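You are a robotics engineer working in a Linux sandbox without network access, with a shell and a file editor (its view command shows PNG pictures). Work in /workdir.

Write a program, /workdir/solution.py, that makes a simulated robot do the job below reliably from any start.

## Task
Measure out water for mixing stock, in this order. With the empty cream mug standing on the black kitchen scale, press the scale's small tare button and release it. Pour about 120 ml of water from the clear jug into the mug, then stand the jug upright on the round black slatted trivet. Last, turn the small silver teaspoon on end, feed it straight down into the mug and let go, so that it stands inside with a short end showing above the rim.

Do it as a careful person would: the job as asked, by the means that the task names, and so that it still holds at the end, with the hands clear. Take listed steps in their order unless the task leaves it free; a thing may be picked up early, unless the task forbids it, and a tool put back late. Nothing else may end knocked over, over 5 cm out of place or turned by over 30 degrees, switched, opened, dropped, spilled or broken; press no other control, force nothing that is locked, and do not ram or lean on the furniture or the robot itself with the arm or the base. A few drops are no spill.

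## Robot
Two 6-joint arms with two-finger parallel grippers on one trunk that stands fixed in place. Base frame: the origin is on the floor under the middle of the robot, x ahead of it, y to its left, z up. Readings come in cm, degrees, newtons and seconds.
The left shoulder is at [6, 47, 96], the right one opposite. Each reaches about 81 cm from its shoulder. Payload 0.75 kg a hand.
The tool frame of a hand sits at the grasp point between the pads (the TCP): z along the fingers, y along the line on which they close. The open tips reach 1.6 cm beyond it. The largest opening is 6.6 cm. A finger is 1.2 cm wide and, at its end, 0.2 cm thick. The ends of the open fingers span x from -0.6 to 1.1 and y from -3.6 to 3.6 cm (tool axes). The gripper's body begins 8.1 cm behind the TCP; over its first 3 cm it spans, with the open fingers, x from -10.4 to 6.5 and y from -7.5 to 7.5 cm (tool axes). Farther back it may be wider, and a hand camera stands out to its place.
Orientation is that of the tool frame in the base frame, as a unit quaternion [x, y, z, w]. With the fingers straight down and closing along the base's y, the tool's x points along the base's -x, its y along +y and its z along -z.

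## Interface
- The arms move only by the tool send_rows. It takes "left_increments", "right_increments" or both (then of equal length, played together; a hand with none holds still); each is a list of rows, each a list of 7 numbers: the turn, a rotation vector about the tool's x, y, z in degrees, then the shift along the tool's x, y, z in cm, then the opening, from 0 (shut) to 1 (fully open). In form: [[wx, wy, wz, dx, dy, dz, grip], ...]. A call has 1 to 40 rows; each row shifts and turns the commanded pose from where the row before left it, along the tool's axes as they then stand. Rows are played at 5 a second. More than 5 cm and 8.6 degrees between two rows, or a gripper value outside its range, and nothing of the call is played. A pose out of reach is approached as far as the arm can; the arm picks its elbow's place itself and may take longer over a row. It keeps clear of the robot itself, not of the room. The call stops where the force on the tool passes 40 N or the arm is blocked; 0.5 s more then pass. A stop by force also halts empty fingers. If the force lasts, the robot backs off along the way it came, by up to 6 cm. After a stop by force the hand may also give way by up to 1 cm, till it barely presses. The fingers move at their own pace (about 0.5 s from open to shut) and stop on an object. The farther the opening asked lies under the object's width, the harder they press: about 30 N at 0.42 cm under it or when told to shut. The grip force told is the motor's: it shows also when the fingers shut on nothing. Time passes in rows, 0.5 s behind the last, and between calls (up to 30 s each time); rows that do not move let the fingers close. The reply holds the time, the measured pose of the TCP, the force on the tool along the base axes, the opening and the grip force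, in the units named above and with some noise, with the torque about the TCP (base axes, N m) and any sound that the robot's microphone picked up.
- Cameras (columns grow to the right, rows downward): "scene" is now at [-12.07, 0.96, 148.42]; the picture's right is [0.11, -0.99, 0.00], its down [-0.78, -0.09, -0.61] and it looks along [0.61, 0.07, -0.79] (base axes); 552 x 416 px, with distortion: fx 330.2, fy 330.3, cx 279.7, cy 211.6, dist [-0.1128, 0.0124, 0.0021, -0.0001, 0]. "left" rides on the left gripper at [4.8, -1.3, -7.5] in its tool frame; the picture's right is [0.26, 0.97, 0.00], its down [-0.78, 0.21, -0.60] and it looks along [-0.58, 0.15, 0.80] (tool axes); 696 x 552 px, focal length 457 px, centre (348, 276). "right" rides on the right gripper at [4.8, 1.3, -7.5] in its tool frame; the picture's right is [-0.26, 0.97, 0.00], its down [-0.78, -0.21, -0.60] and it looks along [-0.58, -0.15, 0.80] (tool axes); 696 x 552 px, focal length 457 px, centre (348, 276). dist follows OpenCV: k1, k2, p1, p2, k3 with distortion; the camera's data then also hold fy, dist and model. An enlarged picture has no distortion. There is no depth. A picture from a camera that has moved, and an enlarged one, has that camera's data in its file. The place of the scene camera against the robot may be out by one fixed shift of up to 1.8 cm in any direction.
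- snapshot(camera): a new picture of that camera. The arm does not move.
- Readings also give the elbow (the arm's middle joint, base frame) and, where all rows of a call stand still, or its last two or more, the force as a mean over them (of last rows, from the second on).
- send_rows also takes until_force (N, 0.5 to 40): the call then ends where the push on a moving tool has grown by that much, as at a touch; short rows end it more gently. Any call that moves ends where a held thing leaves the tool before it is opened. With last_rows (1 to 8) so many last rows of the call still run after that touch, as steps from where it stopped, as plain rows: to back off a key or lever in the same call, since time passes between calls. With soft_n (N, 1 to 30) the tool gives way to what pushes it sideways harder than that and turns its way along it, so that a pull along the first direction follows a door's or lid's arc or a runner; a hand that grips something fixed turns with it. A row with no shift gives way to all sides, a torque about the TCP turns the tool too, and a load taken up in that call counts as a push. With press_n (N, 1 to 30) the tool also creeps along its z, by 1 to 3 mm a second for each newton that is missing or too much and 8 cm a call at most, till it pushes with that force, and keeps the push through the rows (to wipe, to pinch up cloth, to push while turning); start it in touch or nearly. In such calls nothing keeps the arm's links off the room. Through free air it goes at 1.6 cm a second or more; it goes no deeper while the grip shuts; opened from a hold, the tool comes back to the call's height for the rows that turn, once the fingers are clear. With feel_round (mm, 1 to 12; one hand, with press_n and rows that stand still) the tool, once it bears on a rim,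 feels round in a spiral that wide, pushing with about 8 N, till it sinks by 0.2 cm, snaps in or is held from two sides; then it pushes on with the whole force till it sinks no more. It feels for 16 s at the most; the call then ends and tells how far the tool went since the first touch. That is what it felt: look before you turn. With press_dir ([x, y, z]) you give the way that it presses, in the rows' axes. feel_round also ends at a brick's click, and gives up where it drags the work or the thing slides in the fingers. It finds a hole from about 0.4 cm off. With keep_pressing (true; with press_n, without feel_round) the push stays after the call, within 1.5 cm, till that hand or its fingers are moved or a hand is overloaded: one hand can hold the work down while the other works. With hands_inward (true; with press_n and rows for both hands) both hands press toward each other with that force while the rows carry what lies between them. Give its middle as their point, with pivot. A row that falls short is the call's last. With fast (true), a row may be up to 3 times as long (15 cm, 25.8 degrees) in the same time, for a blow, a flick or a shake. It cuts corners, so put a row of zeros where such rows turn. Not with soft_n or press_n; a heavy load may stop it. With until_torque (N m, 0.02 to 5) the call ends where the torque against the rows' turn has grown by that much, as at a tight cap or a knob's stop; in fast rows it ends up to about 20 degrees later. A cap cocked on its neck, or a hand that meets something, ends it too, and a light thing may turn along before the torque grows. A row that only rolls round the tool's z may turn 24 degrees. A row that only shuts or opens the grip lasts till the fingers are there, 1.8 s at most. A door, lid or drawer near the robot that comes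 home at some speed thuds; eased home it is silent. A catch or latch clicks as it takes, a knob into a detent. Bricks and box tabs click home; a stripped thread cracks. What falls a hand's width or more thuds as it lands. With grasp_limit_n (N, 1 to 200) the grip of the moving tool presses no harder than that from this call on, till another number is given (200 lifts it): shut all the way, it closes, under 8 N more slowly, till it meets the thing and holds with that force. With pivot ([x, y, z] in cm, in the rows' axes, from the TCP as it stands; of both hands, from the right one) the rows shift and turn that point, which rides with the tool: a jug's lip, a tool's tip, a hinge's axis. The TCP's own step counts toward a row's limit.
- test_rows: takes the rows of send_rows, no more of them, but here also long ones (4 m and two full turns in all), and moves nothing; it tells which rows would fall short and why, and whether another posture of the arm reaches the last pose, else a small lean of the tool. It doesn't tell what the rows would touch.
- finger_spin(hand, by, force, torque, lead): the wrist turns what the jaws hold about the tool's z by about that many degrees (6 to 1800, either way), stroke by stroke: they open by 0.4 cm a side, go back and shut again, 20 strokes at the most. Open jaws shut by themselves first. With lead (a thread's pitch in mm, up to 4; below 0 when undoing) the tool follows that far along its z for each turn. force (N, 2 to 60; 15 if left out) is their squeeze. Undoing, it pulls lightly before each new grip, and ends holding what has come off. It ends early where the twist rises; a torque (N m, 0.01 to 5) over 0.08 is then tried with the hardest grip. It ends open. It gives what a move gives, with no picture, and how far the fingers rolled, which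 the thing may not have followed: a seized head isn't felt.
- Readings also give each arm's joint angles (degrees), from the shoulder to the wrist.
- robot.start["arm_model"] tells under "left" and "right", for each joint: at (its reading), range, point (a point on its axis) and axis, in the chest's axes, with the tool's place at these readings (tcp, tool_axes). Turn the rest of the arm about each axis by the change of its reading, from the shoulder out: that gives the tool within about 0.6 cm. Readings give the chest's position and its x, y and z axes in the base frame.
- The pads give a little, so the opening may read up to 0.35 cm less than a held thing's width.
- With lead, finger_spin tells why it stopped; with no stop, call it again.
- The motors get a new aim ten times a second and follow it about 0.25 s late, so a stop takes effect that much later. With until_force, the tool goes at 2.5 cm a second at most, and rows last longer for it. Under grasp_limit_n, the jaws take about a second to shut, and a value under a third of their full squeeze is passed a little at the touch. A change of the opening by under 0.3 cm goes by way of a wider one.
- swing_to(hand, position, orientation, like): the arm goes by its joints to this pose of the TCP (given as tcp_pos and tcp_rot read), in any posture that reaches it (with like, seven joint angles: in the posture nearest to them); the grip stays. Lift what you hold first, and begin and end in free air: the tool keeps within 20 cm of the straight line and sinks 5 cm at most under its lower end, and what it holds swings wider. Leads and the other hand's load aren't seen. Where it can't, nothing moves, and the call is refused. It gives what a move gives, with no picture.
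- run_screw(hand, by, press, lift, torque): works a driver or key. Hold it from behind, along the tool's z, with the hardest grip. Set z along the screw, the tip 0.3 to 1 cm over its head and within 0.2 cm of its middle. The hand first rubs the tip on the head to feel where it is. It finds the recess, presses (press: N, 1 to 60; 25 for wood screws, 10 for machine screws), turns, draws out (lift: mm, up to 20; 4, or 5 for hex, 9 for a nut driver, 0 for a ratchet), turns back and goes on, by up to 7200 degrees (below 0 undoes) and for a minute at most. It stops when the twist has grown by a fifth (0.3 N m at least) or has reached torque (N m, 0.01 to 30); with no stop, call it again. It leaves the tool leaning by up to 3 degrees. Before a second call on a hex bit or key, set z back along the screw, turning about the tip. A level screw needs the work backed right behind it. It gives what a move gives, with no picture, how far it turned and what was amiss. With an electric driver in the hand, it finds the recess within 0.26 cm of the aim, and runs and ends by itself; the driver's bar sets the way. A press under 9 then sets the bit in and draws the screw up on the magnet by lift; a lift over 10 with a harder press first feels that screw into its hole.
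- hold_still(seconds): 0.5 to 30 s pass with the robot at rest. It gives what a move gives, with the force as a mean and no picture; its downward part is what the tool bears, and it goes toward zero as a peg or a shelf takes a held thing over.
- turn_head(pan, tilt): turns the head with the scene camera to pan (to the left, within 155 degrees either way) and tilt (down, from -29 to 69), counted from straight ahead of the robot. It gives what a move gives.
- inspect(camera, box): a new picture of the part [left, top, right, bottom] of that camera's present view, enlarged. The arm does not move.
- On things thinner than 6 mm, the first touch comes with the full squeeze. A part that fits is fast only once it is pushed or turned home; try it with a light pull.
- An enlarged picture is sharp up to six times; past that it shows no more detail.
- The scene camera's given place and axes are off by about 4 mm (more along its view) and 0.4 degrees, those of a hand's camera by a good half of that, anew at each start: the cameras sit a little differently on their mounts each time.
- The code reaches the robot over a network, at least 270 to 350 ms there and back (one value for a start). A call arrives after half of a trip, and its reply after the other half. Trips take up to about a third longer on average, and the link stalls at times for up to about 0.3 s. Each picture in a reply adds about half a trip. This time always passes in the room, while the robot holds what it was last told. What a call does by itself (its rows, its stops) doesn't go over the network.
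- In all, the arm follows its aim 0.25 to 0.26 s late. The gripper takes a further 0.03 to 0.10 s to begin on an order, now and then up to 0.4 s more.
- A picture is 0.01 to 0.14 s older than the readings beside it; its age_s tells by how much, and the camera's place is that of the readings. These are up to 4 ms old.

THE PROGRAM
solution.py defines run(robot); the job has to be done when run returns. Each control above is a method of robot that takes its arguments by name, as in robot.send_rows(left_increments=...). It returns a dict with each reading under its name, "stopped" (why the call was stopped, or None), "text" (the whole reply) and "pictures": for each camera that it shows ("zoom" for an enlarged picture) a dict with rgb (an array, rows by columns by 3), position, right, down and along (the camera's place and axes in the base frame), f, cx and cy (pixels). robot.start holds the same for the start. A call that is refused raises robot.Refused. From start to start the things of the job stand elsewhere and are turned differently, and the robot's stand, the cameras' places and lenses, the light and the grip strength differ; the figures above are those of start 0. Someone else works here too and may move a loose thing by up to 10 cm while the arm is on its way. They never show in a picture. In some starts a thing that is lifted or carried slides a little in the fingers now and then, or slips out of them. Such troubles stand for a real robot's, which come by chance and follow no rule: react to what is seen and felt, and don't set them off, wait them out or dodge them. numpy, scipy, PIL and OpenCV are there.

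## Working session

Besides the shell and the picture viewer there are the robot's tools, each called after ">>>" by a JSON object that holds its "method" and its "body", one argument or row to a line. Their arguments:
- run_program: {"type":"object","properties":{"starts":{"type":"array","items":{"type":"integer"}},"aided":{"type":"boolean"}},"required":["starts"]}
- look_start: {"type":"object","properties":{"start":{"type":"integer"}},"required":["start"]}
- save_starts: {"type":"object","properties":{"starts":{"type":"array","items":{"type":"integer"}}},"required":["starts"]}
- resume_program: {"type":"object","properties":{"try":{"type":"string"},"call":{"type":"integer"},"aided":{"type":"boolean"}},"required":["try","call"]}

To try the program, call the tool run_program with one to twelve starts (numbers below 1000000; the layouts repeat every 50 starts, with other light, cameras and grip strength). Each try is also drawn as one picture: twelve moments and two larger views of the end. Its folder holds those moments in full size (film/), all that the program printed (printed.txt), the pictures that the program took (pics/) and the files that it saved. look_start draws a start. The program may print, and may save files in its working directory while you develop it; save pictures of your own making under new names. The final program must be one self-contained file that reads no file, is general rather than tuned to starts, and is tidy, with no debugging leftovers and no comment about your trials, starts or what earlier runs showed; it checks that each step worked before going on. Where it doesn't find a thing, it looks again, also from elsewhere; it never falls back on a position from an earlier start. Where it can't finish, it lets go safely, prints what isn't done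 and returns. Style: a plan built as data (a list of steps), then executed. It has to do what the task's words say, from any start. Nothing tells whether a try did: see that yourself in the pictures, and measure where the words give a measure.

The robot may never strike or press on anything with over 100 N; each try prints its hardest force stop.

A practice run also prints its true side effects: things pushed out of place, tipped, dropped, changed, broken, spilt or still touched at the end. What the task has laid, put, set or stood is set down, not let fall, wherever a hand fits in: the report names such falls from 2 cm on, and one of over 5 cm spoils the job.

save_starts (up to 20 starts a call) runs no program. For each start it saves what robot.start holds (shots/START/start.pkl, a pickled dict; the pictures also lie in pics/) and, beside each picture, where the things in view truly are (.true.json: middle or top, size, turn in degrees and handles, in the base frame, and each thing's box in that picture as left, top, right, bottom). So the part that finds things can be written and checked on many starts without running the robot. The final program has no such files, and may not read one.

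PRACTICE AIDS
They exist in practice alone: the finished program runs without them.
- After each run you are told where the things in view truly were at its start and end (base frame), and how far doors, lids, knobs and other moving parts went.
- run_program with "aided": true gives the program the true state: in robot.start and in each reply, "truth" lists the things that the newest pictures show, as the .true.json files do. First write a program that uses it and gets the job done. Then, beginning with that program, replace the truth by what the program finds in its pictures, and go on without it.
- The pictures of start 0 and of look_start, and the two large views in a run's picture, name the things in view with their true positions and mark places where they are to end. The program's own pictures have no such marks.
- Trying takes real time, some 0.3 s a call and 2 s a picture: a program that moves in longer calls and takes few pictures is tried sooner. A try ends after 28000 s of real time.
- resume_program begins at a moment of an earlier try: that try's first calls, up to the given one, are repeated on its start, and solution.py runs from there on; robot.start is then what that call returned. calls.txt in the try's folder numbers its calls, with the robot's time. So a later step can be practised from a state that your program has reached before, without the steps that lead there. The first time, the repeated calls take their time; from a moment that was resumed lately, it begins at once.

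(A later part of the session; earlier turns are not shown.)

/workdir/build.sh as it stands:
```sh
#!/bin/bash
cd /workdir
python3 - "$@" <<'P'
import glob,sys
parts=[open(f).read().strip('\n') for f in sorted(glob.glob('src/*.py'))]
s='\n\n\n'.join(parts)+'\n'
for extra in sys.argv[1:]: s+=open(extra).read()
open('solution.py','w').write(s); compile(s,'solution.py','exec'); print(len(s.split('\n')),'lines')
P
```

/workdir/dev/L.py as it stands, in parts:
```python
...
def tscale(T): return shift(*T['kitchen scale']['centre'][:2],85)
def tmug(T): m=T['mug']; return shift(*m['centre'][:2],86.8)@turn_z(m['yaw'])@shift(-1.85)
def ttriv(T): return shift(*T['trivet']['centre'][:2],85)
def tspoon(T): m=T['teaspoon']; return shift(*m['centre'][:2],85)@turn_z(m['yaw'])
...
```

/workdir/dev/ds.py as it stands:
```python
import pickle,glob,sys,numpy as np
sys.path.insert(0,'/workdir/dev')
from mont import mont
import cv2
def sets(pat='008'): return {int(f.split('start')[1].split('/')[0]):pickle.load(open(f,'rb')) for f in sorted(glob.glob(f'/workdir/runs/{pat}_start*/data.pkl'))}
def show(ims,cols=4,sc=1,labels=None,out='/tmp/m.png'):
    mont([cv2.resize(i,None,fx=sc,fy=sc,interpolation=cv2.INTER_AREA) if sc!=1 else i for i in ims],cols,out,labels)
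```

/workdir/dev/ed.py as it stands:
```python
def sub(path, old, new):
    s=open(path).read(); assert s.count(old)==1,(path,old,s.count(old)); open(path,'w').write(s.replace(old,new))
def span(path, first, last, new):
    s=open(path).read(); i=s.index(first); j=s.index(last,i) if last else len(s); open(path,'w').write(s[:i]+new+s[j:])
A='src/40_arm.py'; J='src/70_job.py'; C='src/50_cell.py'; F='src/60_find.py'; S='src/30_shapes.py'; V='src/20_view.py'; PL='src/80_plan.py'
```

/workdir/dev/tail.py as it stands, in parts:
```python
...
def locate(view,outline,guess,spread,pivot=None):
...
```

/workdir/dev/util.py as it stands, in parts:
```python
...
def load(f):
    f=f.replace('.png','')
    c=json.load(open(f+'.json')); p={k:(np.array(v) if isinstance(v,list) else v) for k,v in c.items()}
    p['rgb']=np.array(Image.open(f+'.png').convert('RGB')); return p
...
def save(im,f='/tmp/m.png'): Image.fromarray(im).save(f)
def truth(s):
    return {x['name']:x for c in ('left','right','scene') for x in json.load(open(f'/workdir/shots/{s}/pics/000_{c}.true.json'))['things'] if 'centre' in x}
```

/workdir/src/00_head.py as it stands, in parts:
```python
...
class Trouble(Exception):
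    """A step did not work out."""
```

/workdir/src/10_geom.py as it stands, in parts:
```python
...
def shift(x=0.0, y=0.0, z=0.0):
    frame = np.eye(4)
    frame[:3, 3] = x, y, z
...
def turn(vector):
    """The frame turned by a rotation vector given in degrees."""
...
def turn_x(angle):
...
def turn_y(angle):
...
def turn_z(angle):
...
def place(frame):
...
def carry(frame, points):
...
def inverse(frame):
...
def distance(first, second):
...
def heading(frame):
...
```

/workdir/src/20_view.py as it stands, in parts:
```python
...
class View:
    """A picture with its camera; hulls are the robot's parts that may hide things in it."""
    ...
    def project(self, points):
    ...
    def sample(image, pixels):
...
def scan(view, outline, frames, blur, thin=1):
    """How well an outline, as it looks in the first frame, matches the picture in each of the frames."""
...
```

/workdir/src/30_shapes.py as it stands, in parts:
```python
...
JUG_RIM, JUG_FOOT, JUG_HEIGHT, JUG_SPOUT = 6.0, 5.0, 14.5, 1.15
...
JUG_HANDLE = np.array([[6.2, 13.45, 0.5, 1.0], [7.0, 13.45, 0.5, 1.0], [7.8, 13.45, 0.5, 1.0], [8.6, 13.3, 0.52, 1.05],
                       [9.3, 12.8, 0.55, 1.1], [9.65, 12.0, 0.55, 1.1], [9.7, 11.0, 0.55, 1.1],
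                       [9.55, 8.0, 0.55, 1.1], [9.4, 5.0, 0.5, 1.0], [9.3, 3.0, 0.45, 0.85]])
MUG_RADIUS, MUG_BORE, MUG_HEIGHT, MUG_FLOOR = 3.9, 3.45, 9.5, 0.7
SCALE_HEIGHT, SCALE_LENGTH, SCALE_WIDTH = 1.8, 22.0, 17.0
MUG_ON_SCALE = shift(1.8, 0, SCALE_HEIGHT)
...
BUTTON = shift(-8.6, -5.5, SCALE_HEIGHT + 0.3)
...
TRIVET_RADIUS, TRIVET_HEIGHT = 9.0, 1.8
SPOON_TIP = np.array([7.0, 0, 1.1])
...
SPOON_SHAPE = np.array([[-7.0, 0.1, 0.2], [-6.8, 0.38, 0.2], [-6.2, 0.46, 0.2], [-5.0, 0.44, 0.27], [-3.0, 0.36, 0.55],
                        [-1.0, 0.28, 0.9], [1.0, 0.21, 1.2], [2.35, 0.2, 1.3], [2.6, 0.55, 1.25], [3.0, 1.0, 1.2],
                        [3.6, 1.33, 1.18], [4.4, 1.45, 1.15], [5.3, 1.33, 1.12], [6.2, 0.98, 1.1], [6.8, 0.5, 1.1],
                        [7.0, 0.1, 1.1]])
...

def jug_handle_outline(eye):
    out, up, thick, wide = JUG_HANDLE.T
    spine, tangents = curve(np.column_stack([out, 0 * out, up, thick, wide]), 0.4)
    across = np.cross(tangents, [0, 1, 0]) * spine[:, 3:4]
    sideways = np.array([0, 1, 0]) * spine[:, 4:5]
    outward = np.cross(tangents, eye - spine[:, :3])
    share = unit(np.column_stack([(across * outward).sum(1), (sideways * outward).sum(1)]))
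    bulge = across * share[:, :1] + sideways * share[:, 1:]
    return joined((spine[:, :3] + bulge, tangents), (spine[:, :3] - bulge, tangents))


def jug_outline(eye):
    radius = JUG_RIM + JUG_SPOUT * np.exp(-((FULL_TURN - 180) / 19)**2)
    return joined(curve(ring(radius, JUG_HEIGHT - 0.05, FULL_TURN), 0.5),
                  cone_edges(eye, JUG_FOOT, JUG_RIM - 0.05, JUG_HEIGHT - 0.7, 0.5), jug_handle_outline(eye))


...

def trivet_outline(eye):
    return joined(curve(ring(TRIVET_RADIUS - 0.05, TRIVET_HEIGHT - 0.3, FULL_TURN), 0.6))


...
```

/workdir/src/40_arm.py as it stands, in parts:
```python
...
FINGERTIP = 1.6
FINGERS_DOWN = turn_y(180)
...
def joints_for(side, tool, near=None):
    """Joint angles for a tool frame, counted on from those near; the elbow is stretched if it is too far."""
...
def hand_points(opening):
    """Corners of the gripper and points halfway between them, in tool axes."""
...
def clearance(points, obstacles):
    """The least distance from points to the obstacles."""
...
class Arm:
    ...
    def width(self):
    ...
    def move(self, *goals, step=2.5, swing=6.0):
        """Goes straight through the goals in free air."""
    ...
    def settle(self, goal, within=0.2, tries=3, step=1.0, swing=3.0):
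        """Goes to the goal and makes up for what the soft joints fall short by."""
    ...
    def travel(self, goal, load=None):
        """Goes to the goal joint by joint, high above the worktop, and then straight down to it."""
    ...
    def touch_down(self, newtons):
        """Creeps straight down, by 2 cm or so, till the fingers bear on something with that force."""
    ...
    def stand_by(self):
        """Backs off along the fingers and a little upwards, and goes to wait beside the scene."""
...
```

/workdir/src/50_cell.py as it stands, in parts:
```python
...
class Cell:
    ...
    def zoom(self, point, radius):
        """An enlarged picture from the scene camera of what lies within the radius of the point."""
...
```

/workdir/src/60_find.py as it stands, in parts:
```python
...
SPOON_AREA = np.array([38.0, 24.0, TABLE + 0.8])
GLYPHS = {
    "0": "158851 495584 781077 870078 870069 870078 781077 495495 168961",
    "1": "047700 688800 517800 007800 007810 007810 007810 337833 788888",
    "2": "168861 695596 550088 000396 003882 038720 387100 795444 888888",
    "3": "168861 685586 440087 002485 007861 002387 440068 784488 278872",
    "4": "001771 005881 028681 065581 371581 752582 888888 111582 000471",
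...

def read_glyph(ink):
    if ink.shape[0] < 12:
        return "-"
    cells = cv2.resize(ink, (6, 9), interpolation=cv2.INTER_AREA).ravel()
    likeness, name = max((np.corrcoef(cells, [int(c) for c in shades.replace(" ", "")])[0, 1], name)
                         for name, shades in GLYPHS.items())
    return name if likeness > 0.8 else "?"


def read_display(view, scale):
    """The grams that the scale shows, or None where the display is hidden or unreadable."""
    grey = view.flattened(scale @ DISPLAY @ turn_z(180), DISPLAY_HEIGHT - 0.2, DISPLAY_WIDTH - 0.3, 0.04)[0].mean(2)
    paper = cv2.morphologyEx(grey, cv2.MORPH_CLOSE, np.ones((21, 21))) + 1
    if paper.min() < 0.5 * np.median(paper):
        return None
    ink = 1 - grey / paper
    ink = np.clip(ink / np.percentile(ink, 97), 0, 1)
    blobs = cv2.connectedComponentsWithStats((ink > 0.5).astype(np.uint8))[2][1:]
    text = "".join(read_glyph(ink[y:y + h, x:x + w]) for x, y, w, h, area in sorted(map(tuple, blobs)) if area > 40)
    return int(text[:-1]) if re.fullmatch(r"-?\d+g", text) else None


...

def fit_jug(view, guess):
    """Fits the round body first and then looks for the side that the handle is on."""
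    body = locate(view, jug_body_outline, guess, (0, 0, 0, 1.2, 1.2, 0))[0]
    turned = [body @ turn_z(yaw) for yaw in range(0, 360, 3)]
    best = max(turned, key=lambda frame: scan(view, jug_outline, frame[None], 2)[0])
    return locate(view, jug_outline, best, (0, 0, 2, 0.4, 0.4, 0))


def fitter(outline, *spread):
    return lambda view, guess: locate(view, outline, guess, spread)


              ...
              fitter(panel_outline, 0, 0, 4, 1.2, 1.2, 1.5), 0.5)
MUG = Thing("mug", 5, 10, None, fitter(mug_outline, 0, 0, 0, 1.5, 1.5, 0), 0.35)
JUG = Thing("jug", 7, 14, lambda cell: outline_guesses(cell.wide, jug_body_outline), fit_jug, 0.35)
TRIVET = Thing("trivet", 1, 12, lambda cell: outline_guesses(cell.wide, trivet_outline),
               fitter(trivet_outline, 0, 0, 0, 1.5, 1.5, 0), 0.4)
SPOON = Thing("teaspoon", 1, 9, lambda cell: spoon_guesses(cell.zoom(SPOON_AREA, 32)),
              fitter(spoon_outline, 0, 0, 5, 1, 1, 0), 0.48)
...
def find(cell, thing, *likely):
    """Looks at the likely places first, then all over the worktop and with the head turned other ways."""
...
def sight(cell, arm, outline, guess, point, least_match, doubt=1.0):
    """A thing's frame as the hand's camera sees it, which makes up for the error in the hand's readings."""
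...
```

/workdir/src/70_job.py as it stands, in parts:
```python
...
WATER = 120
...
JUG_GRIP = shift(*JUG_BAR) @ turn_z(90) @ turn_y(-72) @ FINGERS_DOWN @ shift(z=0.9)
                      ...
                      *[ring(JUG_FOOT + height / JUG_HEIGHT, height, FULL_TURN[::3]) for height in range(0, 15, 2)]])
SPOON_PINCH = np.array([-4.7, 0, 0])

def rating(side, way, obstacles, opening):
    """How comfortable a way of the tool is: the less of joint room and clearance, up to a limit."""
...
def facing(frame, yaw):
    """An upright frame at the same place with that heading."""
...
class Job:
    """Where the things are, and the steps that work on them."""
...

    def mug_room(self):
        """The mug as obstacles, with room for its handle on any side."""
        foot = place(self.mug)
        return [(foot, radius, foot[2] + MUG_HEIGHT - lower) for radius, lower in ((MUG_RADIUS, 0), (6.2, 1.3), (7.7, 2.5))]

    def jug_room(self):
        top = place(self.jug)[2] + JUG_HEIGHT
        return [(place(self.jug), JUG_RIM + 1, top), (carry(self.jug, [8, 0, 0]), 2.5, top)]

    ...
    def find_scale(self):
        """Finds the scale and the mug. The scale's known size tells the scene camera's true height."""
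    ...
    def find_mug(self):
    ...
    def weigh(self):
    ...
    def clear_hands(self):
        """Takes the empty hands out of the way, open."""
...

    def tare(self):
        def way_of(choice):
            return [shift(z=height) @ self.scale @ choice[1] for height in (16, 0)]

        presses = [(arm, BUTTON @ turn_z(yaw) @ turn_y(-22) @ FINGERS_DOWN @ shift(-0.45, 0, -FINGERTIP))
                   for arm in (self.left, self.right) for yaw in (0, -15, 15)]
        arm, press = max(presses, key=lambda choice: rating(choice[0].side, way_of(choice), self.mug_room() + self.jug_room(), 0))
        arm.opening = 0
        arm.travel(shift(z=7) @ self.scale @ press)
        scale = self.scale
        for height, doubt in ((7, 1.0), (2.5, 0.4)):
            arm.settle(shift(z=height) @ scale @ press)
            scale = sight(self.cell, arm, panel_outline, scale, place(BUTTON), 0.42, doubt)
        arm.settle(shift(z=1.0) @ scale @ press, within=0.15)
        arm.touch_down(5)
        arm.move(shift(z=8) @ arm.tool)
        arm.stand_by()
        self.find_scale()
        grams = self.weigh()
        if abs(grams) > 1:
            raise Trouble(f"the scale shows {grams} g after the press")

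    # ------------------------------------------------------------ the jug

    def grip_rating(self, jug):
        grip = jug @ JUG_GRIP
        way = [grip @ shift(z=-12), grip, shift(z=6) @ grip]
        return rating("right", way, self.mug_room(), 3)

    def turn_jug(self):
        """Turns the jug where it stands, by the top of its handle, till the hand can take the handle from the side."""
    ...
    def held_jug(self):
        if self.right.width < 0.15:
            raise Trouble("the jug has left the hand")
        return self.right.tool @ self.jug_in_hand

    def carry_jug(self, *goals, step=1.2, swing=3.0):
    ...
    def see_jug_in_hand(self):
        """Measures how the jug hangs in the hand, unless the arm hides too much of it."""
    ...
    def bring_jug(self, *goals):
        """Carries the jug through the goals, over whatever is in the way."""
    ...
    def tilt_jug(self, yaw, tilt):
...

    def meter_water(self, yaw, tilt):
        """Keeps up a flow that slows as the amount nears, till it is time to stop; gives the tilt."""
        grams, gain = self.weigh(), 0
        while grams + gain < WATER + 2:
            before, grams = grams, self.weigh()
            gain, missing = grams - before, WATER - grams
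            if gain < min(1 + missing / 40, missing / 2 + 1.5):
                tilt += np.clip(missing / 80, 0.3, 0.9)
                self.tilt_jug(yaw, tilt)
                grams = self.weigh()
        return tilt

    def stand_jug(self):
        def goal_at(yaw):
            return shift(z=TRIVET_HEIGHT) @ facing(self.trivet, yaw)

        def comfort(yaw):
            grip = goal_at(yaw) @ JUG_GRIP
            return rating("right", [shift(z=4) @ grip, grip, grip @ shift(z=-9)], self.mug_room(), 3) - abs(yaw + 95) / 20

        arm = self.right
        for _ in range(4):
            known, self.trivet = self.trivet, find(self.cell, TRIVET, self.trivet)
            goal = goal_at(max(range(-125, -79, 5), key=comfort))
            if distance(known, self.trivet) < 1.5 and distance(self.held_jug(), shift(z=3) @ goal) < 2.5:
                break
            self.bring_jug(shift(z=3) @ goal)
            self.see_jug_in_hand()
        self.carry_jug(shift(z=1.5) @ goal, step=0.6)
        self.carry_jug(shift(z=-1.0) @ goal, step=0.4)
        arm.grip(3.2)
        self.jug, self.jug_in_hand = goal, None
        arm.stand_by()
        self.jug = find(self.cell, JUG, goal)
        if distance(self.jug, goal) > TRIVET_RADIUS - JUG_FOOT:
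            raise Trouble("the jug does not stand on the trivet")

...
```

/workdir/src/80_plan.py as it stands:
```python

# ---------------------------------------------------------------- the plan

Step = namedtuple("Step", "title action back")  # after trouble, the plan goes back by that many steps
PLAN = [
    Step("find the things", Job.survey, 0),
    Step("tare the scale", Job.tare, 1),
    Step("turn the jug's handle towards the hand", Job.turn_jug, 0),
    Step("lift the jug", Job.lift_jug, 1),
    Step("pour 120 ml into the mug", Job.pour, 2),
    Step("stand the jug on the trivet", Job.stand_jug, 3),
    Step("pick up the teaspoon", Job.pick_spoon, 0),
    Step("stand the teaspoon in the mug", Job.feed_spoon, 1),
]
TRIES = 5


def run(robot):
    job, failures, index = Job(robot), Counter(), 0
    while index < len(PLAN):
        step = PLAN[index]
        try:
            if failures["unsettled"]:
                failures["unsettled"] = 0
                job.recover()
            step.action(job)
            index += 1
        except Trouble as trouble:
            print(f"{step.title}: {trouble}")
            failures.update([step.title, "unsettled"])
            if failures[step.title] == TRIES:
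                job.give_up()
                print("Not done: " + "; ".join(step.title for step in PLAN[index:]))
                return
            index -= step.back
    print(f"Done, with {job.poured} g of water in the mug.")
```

```bash
cd /workdir && python3 - <<'P'
exec(open('dev/ed.py').read())
# display: split glyphs that touch
span(F,'def read_glyph(','def read_display(','''def read_glyph(ink):
    if ink.shape[0] < 12:
        return "-"
    cells = cv2.resize(ink, (6, 9), interpolation=cv2.INTER_AREA).ravel()
    likeness, name = max((np.corrcoef(cells, [int(c) for c in shades.replace(" ", "")])[0, 1], name)
                         for name, shades in GLYPHS.items())
    return name if likeness > 0.8 else "?"


''')
sub(F,'''    text = "".join(read_glyph(ink[y:y + h, x:x + w]) for x, y, w, h, area in sorted(map(tuple, blobs)) if area > 40)
''','''    words = [ink[y:y + h, x:x + w] for x, y, w, h, area in sorted(map(tuple, blobs)) if area > 40]
    text = "".join(read_glyph(glyph) for word in words
                   for glyph in np.array_split(word, max(round(word.shape[1] / GLYPH_WIDTH), 1), axis=1))
''')
sub(F,'GLYPHS = {','GLYPH_WIDTH = 27\nGLYPHS = {')
# tare
span(J,'    def tare(self):','    # ------------------------------------------------------------ the jug','''    def tare(self):
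        def comfort(choice):
            arm, press = choice
            way = [self.scale @ press @ shift(z=-back) for back in (16, 0)]
            return rating(arm.side, way, self.mug_room() + self.jug_room(), 0)

        presses = [BUTTON @ turn_z(yaw) @ turn_y(-22) @ FINGERS_DOWN @ shift(-0.45, 0, -FINGERTIP)
                   for yaw in (0, -15, 15)]
        arm, press = max(product((self.left, self.right), presses), key=comfort)
        arm.opening = 0
        arm.travel(self.scale @ press @ shift(z=-7))
        scale = self.scale
        for back, doubt in ((7, 1.0), (2.8, 0.4)):
            arm.settle(scale @ press @ shift(z=-back))
            scale = sight(self.cell, arm, panel_outline, scale, place(BUTTON), 0.38, doubt)
        arm.settle(shift(z=1.0) @ scale @ press, within=0.15)
        arm.touch_down(5)
        arm.stand_by()
        self.find_scale()
        grams = self.weigh()
        if abs(grams) > 1:
            raise Trouble(f"the scale shows {grams} g after the press")

''')
span(J,'    def meter_water(','    def stand_jug(','''    def meter_water(self, yaw, tilt):
        """Keeps up a flow that slows as the amount nears, till it is time to stop; gives the tilt."""
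        grams, gain = self.weigh(), 0
        while grams + gain <= WATER:
            before, grams = grams, self.weigh()
            gain, missing = grams - before, WATER - grams
            if gain < 1 + missing / 40:
                if missing < 3:
                    break
                tilt += np.clip(missing / 80, 0.3, 0.9)
                self.tilt_jug(yaw, tilt)
                grams = self.weigh()
        return tilt

''')
span(J,'    def stand_jug(',None,'''    def set_jug_down(self, goal):
        self.carry_jug(shift(z=1.5) @ goal, step=0.6)
        self.carry_jug(shift(z=-1.0) @ goal, step=0.4)
        self.right.grip(3.2)
        self.jug, self.jug_in_hand = goal, None
        self.right.stand_by()

    def stand_jug(self):
        def goal_at(yaw):
            return shift(z=TRIVET_HEIGHT) @ facing(self.trivet, yaw)

        def comfort(yaw):
            grip = goal_at(yaw) @ JUG_GRIP
            way = [shift(z=4) @ grip, grip, grip @ shift(z=-9)]
            return rating("right", way, self.mug_room(), 3) - abs(yaw + 95) / 20

        for _ in range(4):
            known, self.trivet = self.trivet, find(self.cell, TRIVET, self.trivet)
            goal = goal_at(max(range(-125, -79, 5), key=comfort))
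            if distance(known, self.trivet) < 1.5 and distance(self.held_jug(), shift(z=3) @ goal) < 2.5:
                break
            self.bring_jug(shift(z=3) @ goal)
            self.see_jug_in_hand()
        self.set_jug_down(goal)
        self.jug, self.trivet = find(self.cell, JUG, goal), find(self.cell, TRIVET, self.trivet)
        if distance(self.jug, goal_at(0)) > TRIVET_RADIUS - JUG_FOOT:
            raise Trouble("the jug does not stand on the trivet")

    # ------------------------------------------------------------ the teaspoon

    def spoon_weighs(self):
        return self.weigh() > self.poured + 10

    def pick_spoon(self):
        def pinch_of(forward, aside, twist=0):
            return shift(*SPOON_PINCH) @ turn([aside, forward, 0]) @ turn_z(twist) @ FINGERS_DOWN @ shift(z=-FINGERTIP)

        def comfort(choice):
            way = [shift(z=height) @ self.spoon @ pinch_of(*choice) for height in (9, 0)]
            room = rating("left", way, self.mug_room() + self.jug_room(), 3)
            return min(room, 14) - np.abs(choice) @ [0.15, 0.6, 0.3]

        if self.spoon_in_hand is not None:
            return
        arm = self.left
        self.find_scale()
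        spoon = self.spoon = find(self.cell, SPOON, self.spoon)
        choice = max(product((0, 10, 20), (0, 10, -10), (0, 10, -10, 20, -20)), key=comfort)
        pinch = pinch_of(*choice)
        arm.opening = 4.5
        arm.travel(shift(z=8) @ spoon @ pinch)
        for height, doubt in ((8, 0.8), (3, 0.4)):
            arm.settle(shift(z=height) @ spoon @ pinch)
            spoon = sight(self.cell, arm, spoon_outline, spoon, SPOON_PINCH, 0.48, doubt)
        arm.opening = 2.8
        arm.settle(shift(z=1.2) @ spoon @ pinch)
        arm.touch_down(4)
        arm.grip(0)
        arm.move(shift(z=5) @ arm.tool, step=0.7)
        if not EMPTY < arm.width < 1.2:
            raise Trouble("the fingers missed the teaspoon")
        self.spoon_in_hand = inverse(pinch_of(*choice[:2]))

    def see_spoon_in_hand(self, doubt):
        """Measures how the spoon lies in the hand, whichever way it has rolled between the fingers."""
        if self.left.width < EMPTY:
            raise Trouble("the teaspoon has left the hand")
        guess = self.left.tool @ self.spoon_in_hand
        view, fits = self.cell.zoom(place(guess), 10), []
        for angle in (0, 180) if self.left.width > 0.5 else (90, -90):
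            roll = shift(*SPOON_AXIS) @ turn_x(angle) @ shift(*-SPOON_AXIS)
            spread = doubt * np.array([4, 4, 4, 1.2, 1.2, 0.6])
            spoon, match = locate(view, spoon_outline, guess @ roll, spread, carry(guess, SPOON_PINCH))
            fits.append((match, spoon @ inverse(roll)))
        match, spoon = max(fits, key=lambda fit: fit[0])
        if match < 0.35:
            raise Trouble("the teaspoon is not seen in the hand")
        self.spoon_in_hand = inverse(self.left.tool) @ spoon

    def feed_spoon(self):
        def tool_at(yaw, height):
            """The hand with the spoon on end over the mug, its tip that high above the mug's foot."""
            spoon = facing(self.mug, yaw) @ shift(0.5, 0, height) @ turn_y(90) @ shift(*-SPOON_AXIS)
            return spoon @ inverse(self.spoon_in_hand)

        def comfort(yaw):
            way = [tool_at(yaw, MUG_HEIGHT + 3), tool_at(yaw, MUG_FLOOR), tool_at(yaw, MUG_FLOOR) @ shift(z=-6)]
            return rating("left", way, self.jug_room(), 3) - abs(yaw - 95) / 10

        def lower_to(height):
            arm.move(tool_at(yaw, height), step=0.7)
            return self.spoon_weighs()

        arm = self.left
        yaw = max(range(70, 126, 5), key=comfort)
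        arm.travel(tool_at(yaw, MUG_HEIGHT + 3.5), carry(self.spoon_in_hand, SPOON_SHAPE))
        for doubt in (1.0, 0.5, 0.5, 0.5):
            arm.settle(tool_at(yaw, MUG_HEIGHT + 3))
            self.find_mug()
            self.see_spoon_in_hand(doubt)
            if distance(arm.tool, tool_at(yaw, MUG_HEIGHT + 3)) < 0.6:
                break
        if any(lower_to(MUG_HEIGHT - depth) for depth in (0, 1.5, 4)):
            raise Trouble("the teaspoon meets the mug's rim")
        if not any(lower_to(MUG_FLOOR + height) for height in np.arange(1.6, -2.1, -0.4)):
            raise Trouble("the teaspoon does not reach the bottom of the mug")
        arm.grip(3.0)
        self.spoon = self.spoon_in_hand = None
        arm.move(shift(z=3) @ arm.tool, step=1.0)
        arm.stand_by()
        if not self.spoon_weighs():
            raise Trouble("the scale does not bear the teaspoon")

    # ------------------------------------------------------------ after trouble

    def recover(self):
        """Takes the empty hands out of the way."""
        if self.right.width < EMPTY:
            self.jug_in_hand = None
        if self.left.width < EMPTY:
            self.spoon_in_hand = None
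        self.clear_hands()

    def put_jug_back(self):
        if self.jug_in_hand is not None:
            self.bring_jug(shift(z=3) @ self.jug)
            self.see_jug_in_hand()
            self.set_jug_down(self.jug)

    def put_spoon_back(self):
        if self.spoon_in_hand is not None:
            tool = self.spoon @ inverse(self.spoon_in_hand)
            self.left.travel(shift(z=2) @ tool, carry(self.spoon_in_hand, SPOON_SHAPE))
            self.left.touch_down(4)
            self.spoon_in_hand = None
''')
sub(J,"SPOON_PINCH = np.array([-4.7, 0, 0])","SPOON_PINCH = np.array([-5.1, 0, 0])\nSPOON_AXIS = np.array([SPOON_TIP[0], 0, 0.7])\nEMPTY = 0.08")
sub(J,"if self.right.width < 0.15:\n            raise","if self.right.width < EMPTY:\n            raise")
open(PL,'w').write('''# ---------------------------------------------------------------- the plan

Step = namedtuple("Step", "title action back")  # after trouble, the plan goes back by that many steps
PLAN = [
    Step("find the things", Job.survey, 0),
    Step("tare the scale", Job.tare, 1),
    Step("turn the jug's handle towards the hand", Job.turn_jug, 0),
    Step("lift the jug", Job.lift_jug, 1),
    Step("pour 120 ml into the mug", Job.pour, 2),
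    Step("stand the jug on the trivet", Job.stand_jug, 3),
    Step("pick up the teaspoon", Job.pick_spoon, 0),
    Step("stand the teaspoon in the mug", Job.feed_spoon, 1),
]
RECOVERY = [Step("clear the hands", Job.recover, 0)]
LETTING_GO = [Step("put the jug back", Job.put_jug_back, 0), Step("put the teaspoon back", Job.put_spoon_back, 0)]
TRIES = 5


def attempt(job, step):
    try:
        step.action(job)
    except Trouble as trouble:
        print(f"Could not {step.title}: {trouble}.")
        return False
    return True


def run(robot):
    job, failures, index = Job(robot), Counter(), 0
    while index < len(PLAN):
        step = PLAN[index]
        if attempt(job, step):
            index += 1
            continue
        failures[step] += 1
        attempt(job, RECOVERY)
        if failures[step] == TRIES:
            for last in LETTING_GO:
                attempt(job, last)
            print("Not done: " + "; ".join(left.title for left in PLAN[index:]) + ".")
            return
        index -= step.back
    print(f"Done, with {job.poured} g of water in the mug.")
''')
sub(PL,'RECOVERY = [Step("clear the hands", Job.recover, 0)]','RECOVERY = Step("clear the hands", Job.recover, 0)')
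sub(PL,'LETTING_GO = [Step("put the jug back", Job.put_jug_back, 0), Step("put the teaspoon back", Job.put_spoon_back, 0)]',
 'LETTING_GO = [\n    Step("put the jug back", Job.put_jug_back, 0),\n    Step("put the teaspoon back", Job.put_spoon_back, 0),\n    RECOVERY,\n]')
P
python3 dev/ocr.py | cut -c1-400; ./build.sh dev/tail.py
```

```text
[]
[0, 0, 0, 0, 0, 0, 0, 0, 0, 0, 0, 0, 0, 0, 2, 6, 8, 17, 19, 30, 34, 37, 48, 53, 57, 61, 64, 66, 73, 77, 79, 85, 87, 88, 94, 98, 100, 103, 105, 108, 110, 112, 113, 117, 118, 120, 116, 116, 117, 121, 126, 126, 150]
[0, 0, 0, 0, 0, 0, 0, 0, 0, 0, 0, 2, 5, 8, 15, 16, 22, 26, 28, 39, 45, 49, 53, 56, 58, 66, 68, 76, 82, 86, 90, 93, 95, 98, 100, 102, 105, 106, 110, 111, 113, 115, 116, 120, 120, 122, 120, 120, 144]
[(23, 38), (24, 40), (25, 46), (26, 70), (27, 86), (28, 19), (29, 5), (30, 1), (55, 1)] [(34, 2), (35, 65), (36, 27), (37, 14), (38, 53), (39, 75), (40, 16), (41, 48), (42, 6)]
1255 lines
```

```bash
cd /workdir && python3 - <<'P'
exec(open('/workdir/dev/L.py').read())
from PIL import Image
def fview(f):
    v=View.__new__(View); v.__dict__.update(f['view']); v.rgb=cv2.imdecode(f['jpg'],1); v.fields={}; return v
ims=[]
for d in ('runs/012_start3','runs/012_start6','runs/012_start10'):
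    F=pickle.load(open(d+'/fits.pkl','rb')); f=[f for f in F if f['nm']=='mug'][1]; v=fview(f)
    fr=f['frame']@turn_z(-90)
    r,z=np.meshgrid(np.arange(2,9,0.02),np.arange(10.5,0,-0.02))
    im=v.sample(v.rgb,v.project(carry(fr,np.dstack([r,0*r,z])))).copy()
    for k in range(2,9): im[:,int((k-2)/0.02)]=(0,0,255)
    for k in range(1,11): im[int((10.5-k)/0.02)]=(0,0,255)
    ims.append(im)
Image.fromarray(np.hstack(ims)).save('/tmp/m.png')
P
```

```text
(no output)
```

View /tmp/m.png

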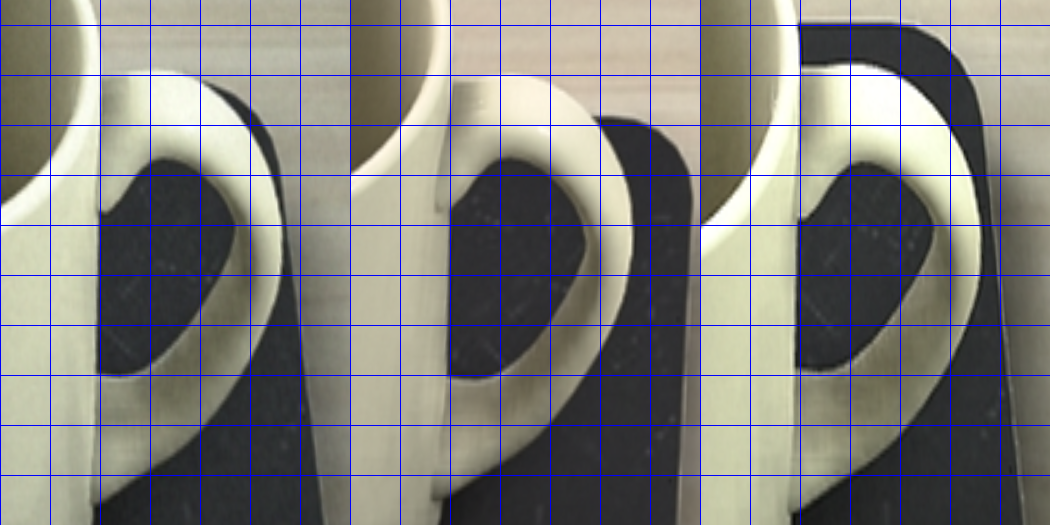

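```bash
cd /workdir && python3 - <<'P'
exec(open('dev/ed.py').read())
sub(S,'''SCALE_HEIGHT, SCALE_LENGTH''','''MUG_HANDLE = np.array([[4.2, 7.8, 0.45, 0.65], [5.2, 8.2, 0.45, 0.65], [6.0, 7.9, 0.45, 0.65], [6.8, 7.1, 0.45, 0.65],
                       [7.15, 5.8, 0.45, 0.65], [6.95, 4.5, 0.45, 0.65], [6.3, 3.3, 0.45, 0.65],
                       [5.3, 2.3, 0.45, 0.65], [4.2, 1.8, 0.45, 0.65]])
SCALE_HEIGHT, SCALE_LENGTH''')
sub(S,'''def jug_handle_outline(eye):
    out, up, thick, wide = JUG_HANDLE.T
''','''def handle_edges(eye, handle):
    """Both edges of a handle; each row of it holds a reach, a height, half the thickness and half the width."""
    out, up, thick, wide = handle.T
''')
sub(S,'jug_handle_outline(eye))','handle_edges(eye, JUG_HANDLE))')
sub(S,'''def trivet_outline(eye):''','''def mug_handle_outline(eye):
    return handle_edges(eye, MUG_HANDLE)


def trivet_outline(eye):''')
span(F,'def fit_jug(','def fitter(','''def best_turn(view, outline, frame):
    """The frame turned about its axis so that the outline matches best, and that match."""
    turned = [frame @ turn_z(yaw) for yaw in range(0, 360, 3)]
    return max(((frame, scan(view, outline, frame[None], 2)[0]) for frame in turned), key=lambda fit: fit[1])


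def fit_jug(view, guess):
    """Fits the round body first and then looks for the side that the handle is on."""
    body = locate(view, jug_body_outline, guess, (0, 0, 0, 1.2, 1.2, 0))[0]
    return locate(view, jug_outline, best_turn(view, jug_outline, body)[0], (0, 0, 2, 0.4, 0.4, 0))


def fit_mug(view, guess):
    """Fits the round body; where the handle is hidden, it stays on the side that the guess has it on."""
    body, match = locate(view, mug_outline, guess, (0, 0, 0, 1.5, 1.5, 0))
    turned, handle_match = best_turn(view, mug_handle_outline, body)
    return turned if handle_match > 0.45 else body, match


''')
sub(F,'None, fitter(mug_outline, 0, 0, 0, 1.5, 1.5, 0), 0.35)','None, fit_mug, 0.33)')
span(J,'    def mug_room(','    def jug_room(','''    def mug_room(self):
        parts = [(0, MUG_RADIUS, MUG_HEIGHT), (5.0, 1.4, 8.6), (6.4, 1.4, 7.9)]
        return [(carry(self.mug, [reach, 0, 0]), radius, place(self.mug)[2] + top) for reach, radius, top in parts]

''')
P
cat >> dev/L.py <<'P'
def fview(f):
    v=View.__new__(View); v.__dict__.update(f['view']); v.rgb=cv2.imdecode(f['jpg'],1); v.fields={}; return v
P
python3 - <<'P'
exec(open('/workdir/dev/L.py').read())
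for d in sorted(glob.glob('runs/012_*')):
    F=pickle.load(open(d+'/fits.pkl','rb')); out=[]
    for f in F:
        if f['nm']=='mug':
            v=fview(f); t=time.time(); fr,m=best_turn(v,mug_handle_outline,f['frame']); out.append(f"{heading(fr):.0f}:{m:.2f}")
    print(d,out[:14],round(time.time()-t,2))
P
```

```text
runs/012_start0 ['-90:0.59', '-90:0.66', '-90:0.63', '-90:0.66', '-90:0.66', '-90:0.66', '-90:0.64', '-90:0.61', '-90:0.60'] 0.08
runs/012_start1 ['-87:0.56', '-87:0.62', '-87:0.65', '-90:0.64', '-90:0.56', '-90:0.64', '-90:0.60', '-90:0.62', '-87:0.59', '-87:0.59'] 0.08
runs/012_start10 ['-90:0.57', '-90:0.60', '-90:0.61', '-90:0.62', '-90:0.63', '-90:0.68', '-90:0.69', '-90:0.62', '-90:0.60', '-90:0.59', '-90:0.59'] 0.08
runs/012_start14 ['-90:0.71', '-90:0.67', '-90:0.69', '-90:0.69', '-90:0.69', '-90:0.69', '-90:0.68', '-90:0.66', '-90:0.68', '-90:0.68', '-90:0.70'] 0.08
runs/012_start2 ['-90:0.64', '-90:0.63', '-90:0.64', '-90:0.72', '-90:0.71', '-90:0.71', '-90:0.71', '-90:0.59', '-90:0.60', '-90:0.60'] 0.08
runs/012_start3 ['-90:0.59', '-90:0.62', '-90:0.59', '-90:0.64', '-90:0.67', '-90:0.70', '-90:0.68', '-90:0.62', '-90:0.63', '-90:0.64', '-90:0.64'] 0.08
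runs/012_start38 ['-87:0.66', '-90:0.66', '-90:0.69', '-90:0.66', '-90:0.67', '-90:0.68', '-90:0.67', '-90:0.64', '-90:0.66', '-90:0.60'] 0.08
runs/012_start4 ['-90:0.66', '-90:0.73', '-90:0.71', '-90:0.72', '-90:0.72', '-90:0.72', '-90:0.72', '-90:0.70', '-90:0.68', '-90:0.65', '-90:0.65', '-90:0.66', '-90:0.69', '-90:0.65'] 0.08
runs/012_start5 ['-90:0.57', '-90:0.63', '-90:0.65', '-90:0.66', '-90:0.66', '-90:0.66', '-90:0.64', '-90:0.68', '-90:0.62', '-90:0.59', '-90:0.60', '-89:0.61', '-89:0.64', '-90:0.59'] 0.07
runs/012_start6 ['-87:0.59', '-90:0.61', '-90:0.59', '-90:0.63', '-90:0.65', '-90:0.69', '-90:0.69', '-90:0.61', '-90:0.61', '-90:0.59'] 0.07
runs/012_start8 ['-90:0.60', '-90:0.57', '-90:0.64', '-90:0.61', '-90:0.63', '-90:0.62', '-90:0.59', '-90:0.59', '-90:0.58', '-90:0.60'] 0.07
runs/012_start9 ['-90:0.58', '-90:0.60', '-90:0.64', '-90:0.64', '-90:0.60', '-90:0.66', '-90:0.65', '-90:0.61', '-90:0.63', '-90:0.65'] 0.07
```

```bash
cd /workdir && python3 - <<'P'
exec(open('dev/ed.py').read())
sub(J,'product((0, 10, 20), (0, 10, -10), (0, 10, -10, 20, -20))','product((0, 8), (0, 10, -10), (0, 10, -10, 20, -20))')
sub(J,'[0.15, 0.6, 0.3]','[0.4, 0.6, 0.3]')
P
python3 - <<'P'
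exec(open('/workdir/dev/L.py').read())
from dev.util import truth
class Jb(Job):
    def __init__(s): pass
for st in range(40):
    T=truth(st); j=Jb(); j.scale=tscale(T); j.mug=tmug(T); sp=tspoon(T); j.jug=ttriv(T)@shift(z=1.8)
    def pinch_of(forward, aside, twist=0):
        return shift(*SPOON_PINCH) @ turn([aside, forward, 0]) @ turn_z(twist) @ FINGERS_DOWN @ shift(z=-FINGERTIP)
    def comfort(choice):
        way = [shift(z=height) @ sp @ pinch_of(*choice) for height in (9, 0)]
        room = rating("left", way, j.mug_room() + j.jug_room(), 3)
        return min(room, 14) - np.abs(choice) @ [0.4, 0.6, 0.3]
    c=max(product((0, 8), (0, 10, -10), (0, 10, -10, 20, -20)), key=comfort)
    tool=sp@pinch_of(*c); cl=clearance(carry(tool,hand_points(3)),j.mug_room())
    if c!=(0,0,0) or cl<5: print(st,c,joints_for('left',tool).round(),round(cl,1))
P
./build.sh dev/tail.py
```

```text
2 (0, 0, 20) [-30.  22.  98.  -0.  60. 159.] 7.6
5 (0, 0, -20) [ -29.   33.   79.    0.   68. -155.] 2.8
12 (0, 0, -10) [ -33.   27.   89.    0.   64. -159.] 12.3
14 (0, 0, -20) [ -21.    1.  129.    0.   50. -157.] 19.9
19 (0, 0, -10) [ -33.   14.  110.    0.   56. -157.] 8.9
21 (0, 0, -10) [ -37.   35.   76.    0.   69. -154.] 2.3
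22 (0, 0, 10) [-25.  26.  92.  -0.  62. 162.] 16.3
29 (0, 0, 0) [ -53.   17.  106.    0.   57. -159.] 4.0
30 (0, 0, -20) [ -26.   34.   77.    0.   69. -154.] 3.6
35 (0, 0, 0) [ -41.   20.  102.    0.   59. -129.] 3.0
36 (0, 0, 0) [ -48.   19.  103.    0.   58. -163.] 4.2
1273 lines
```

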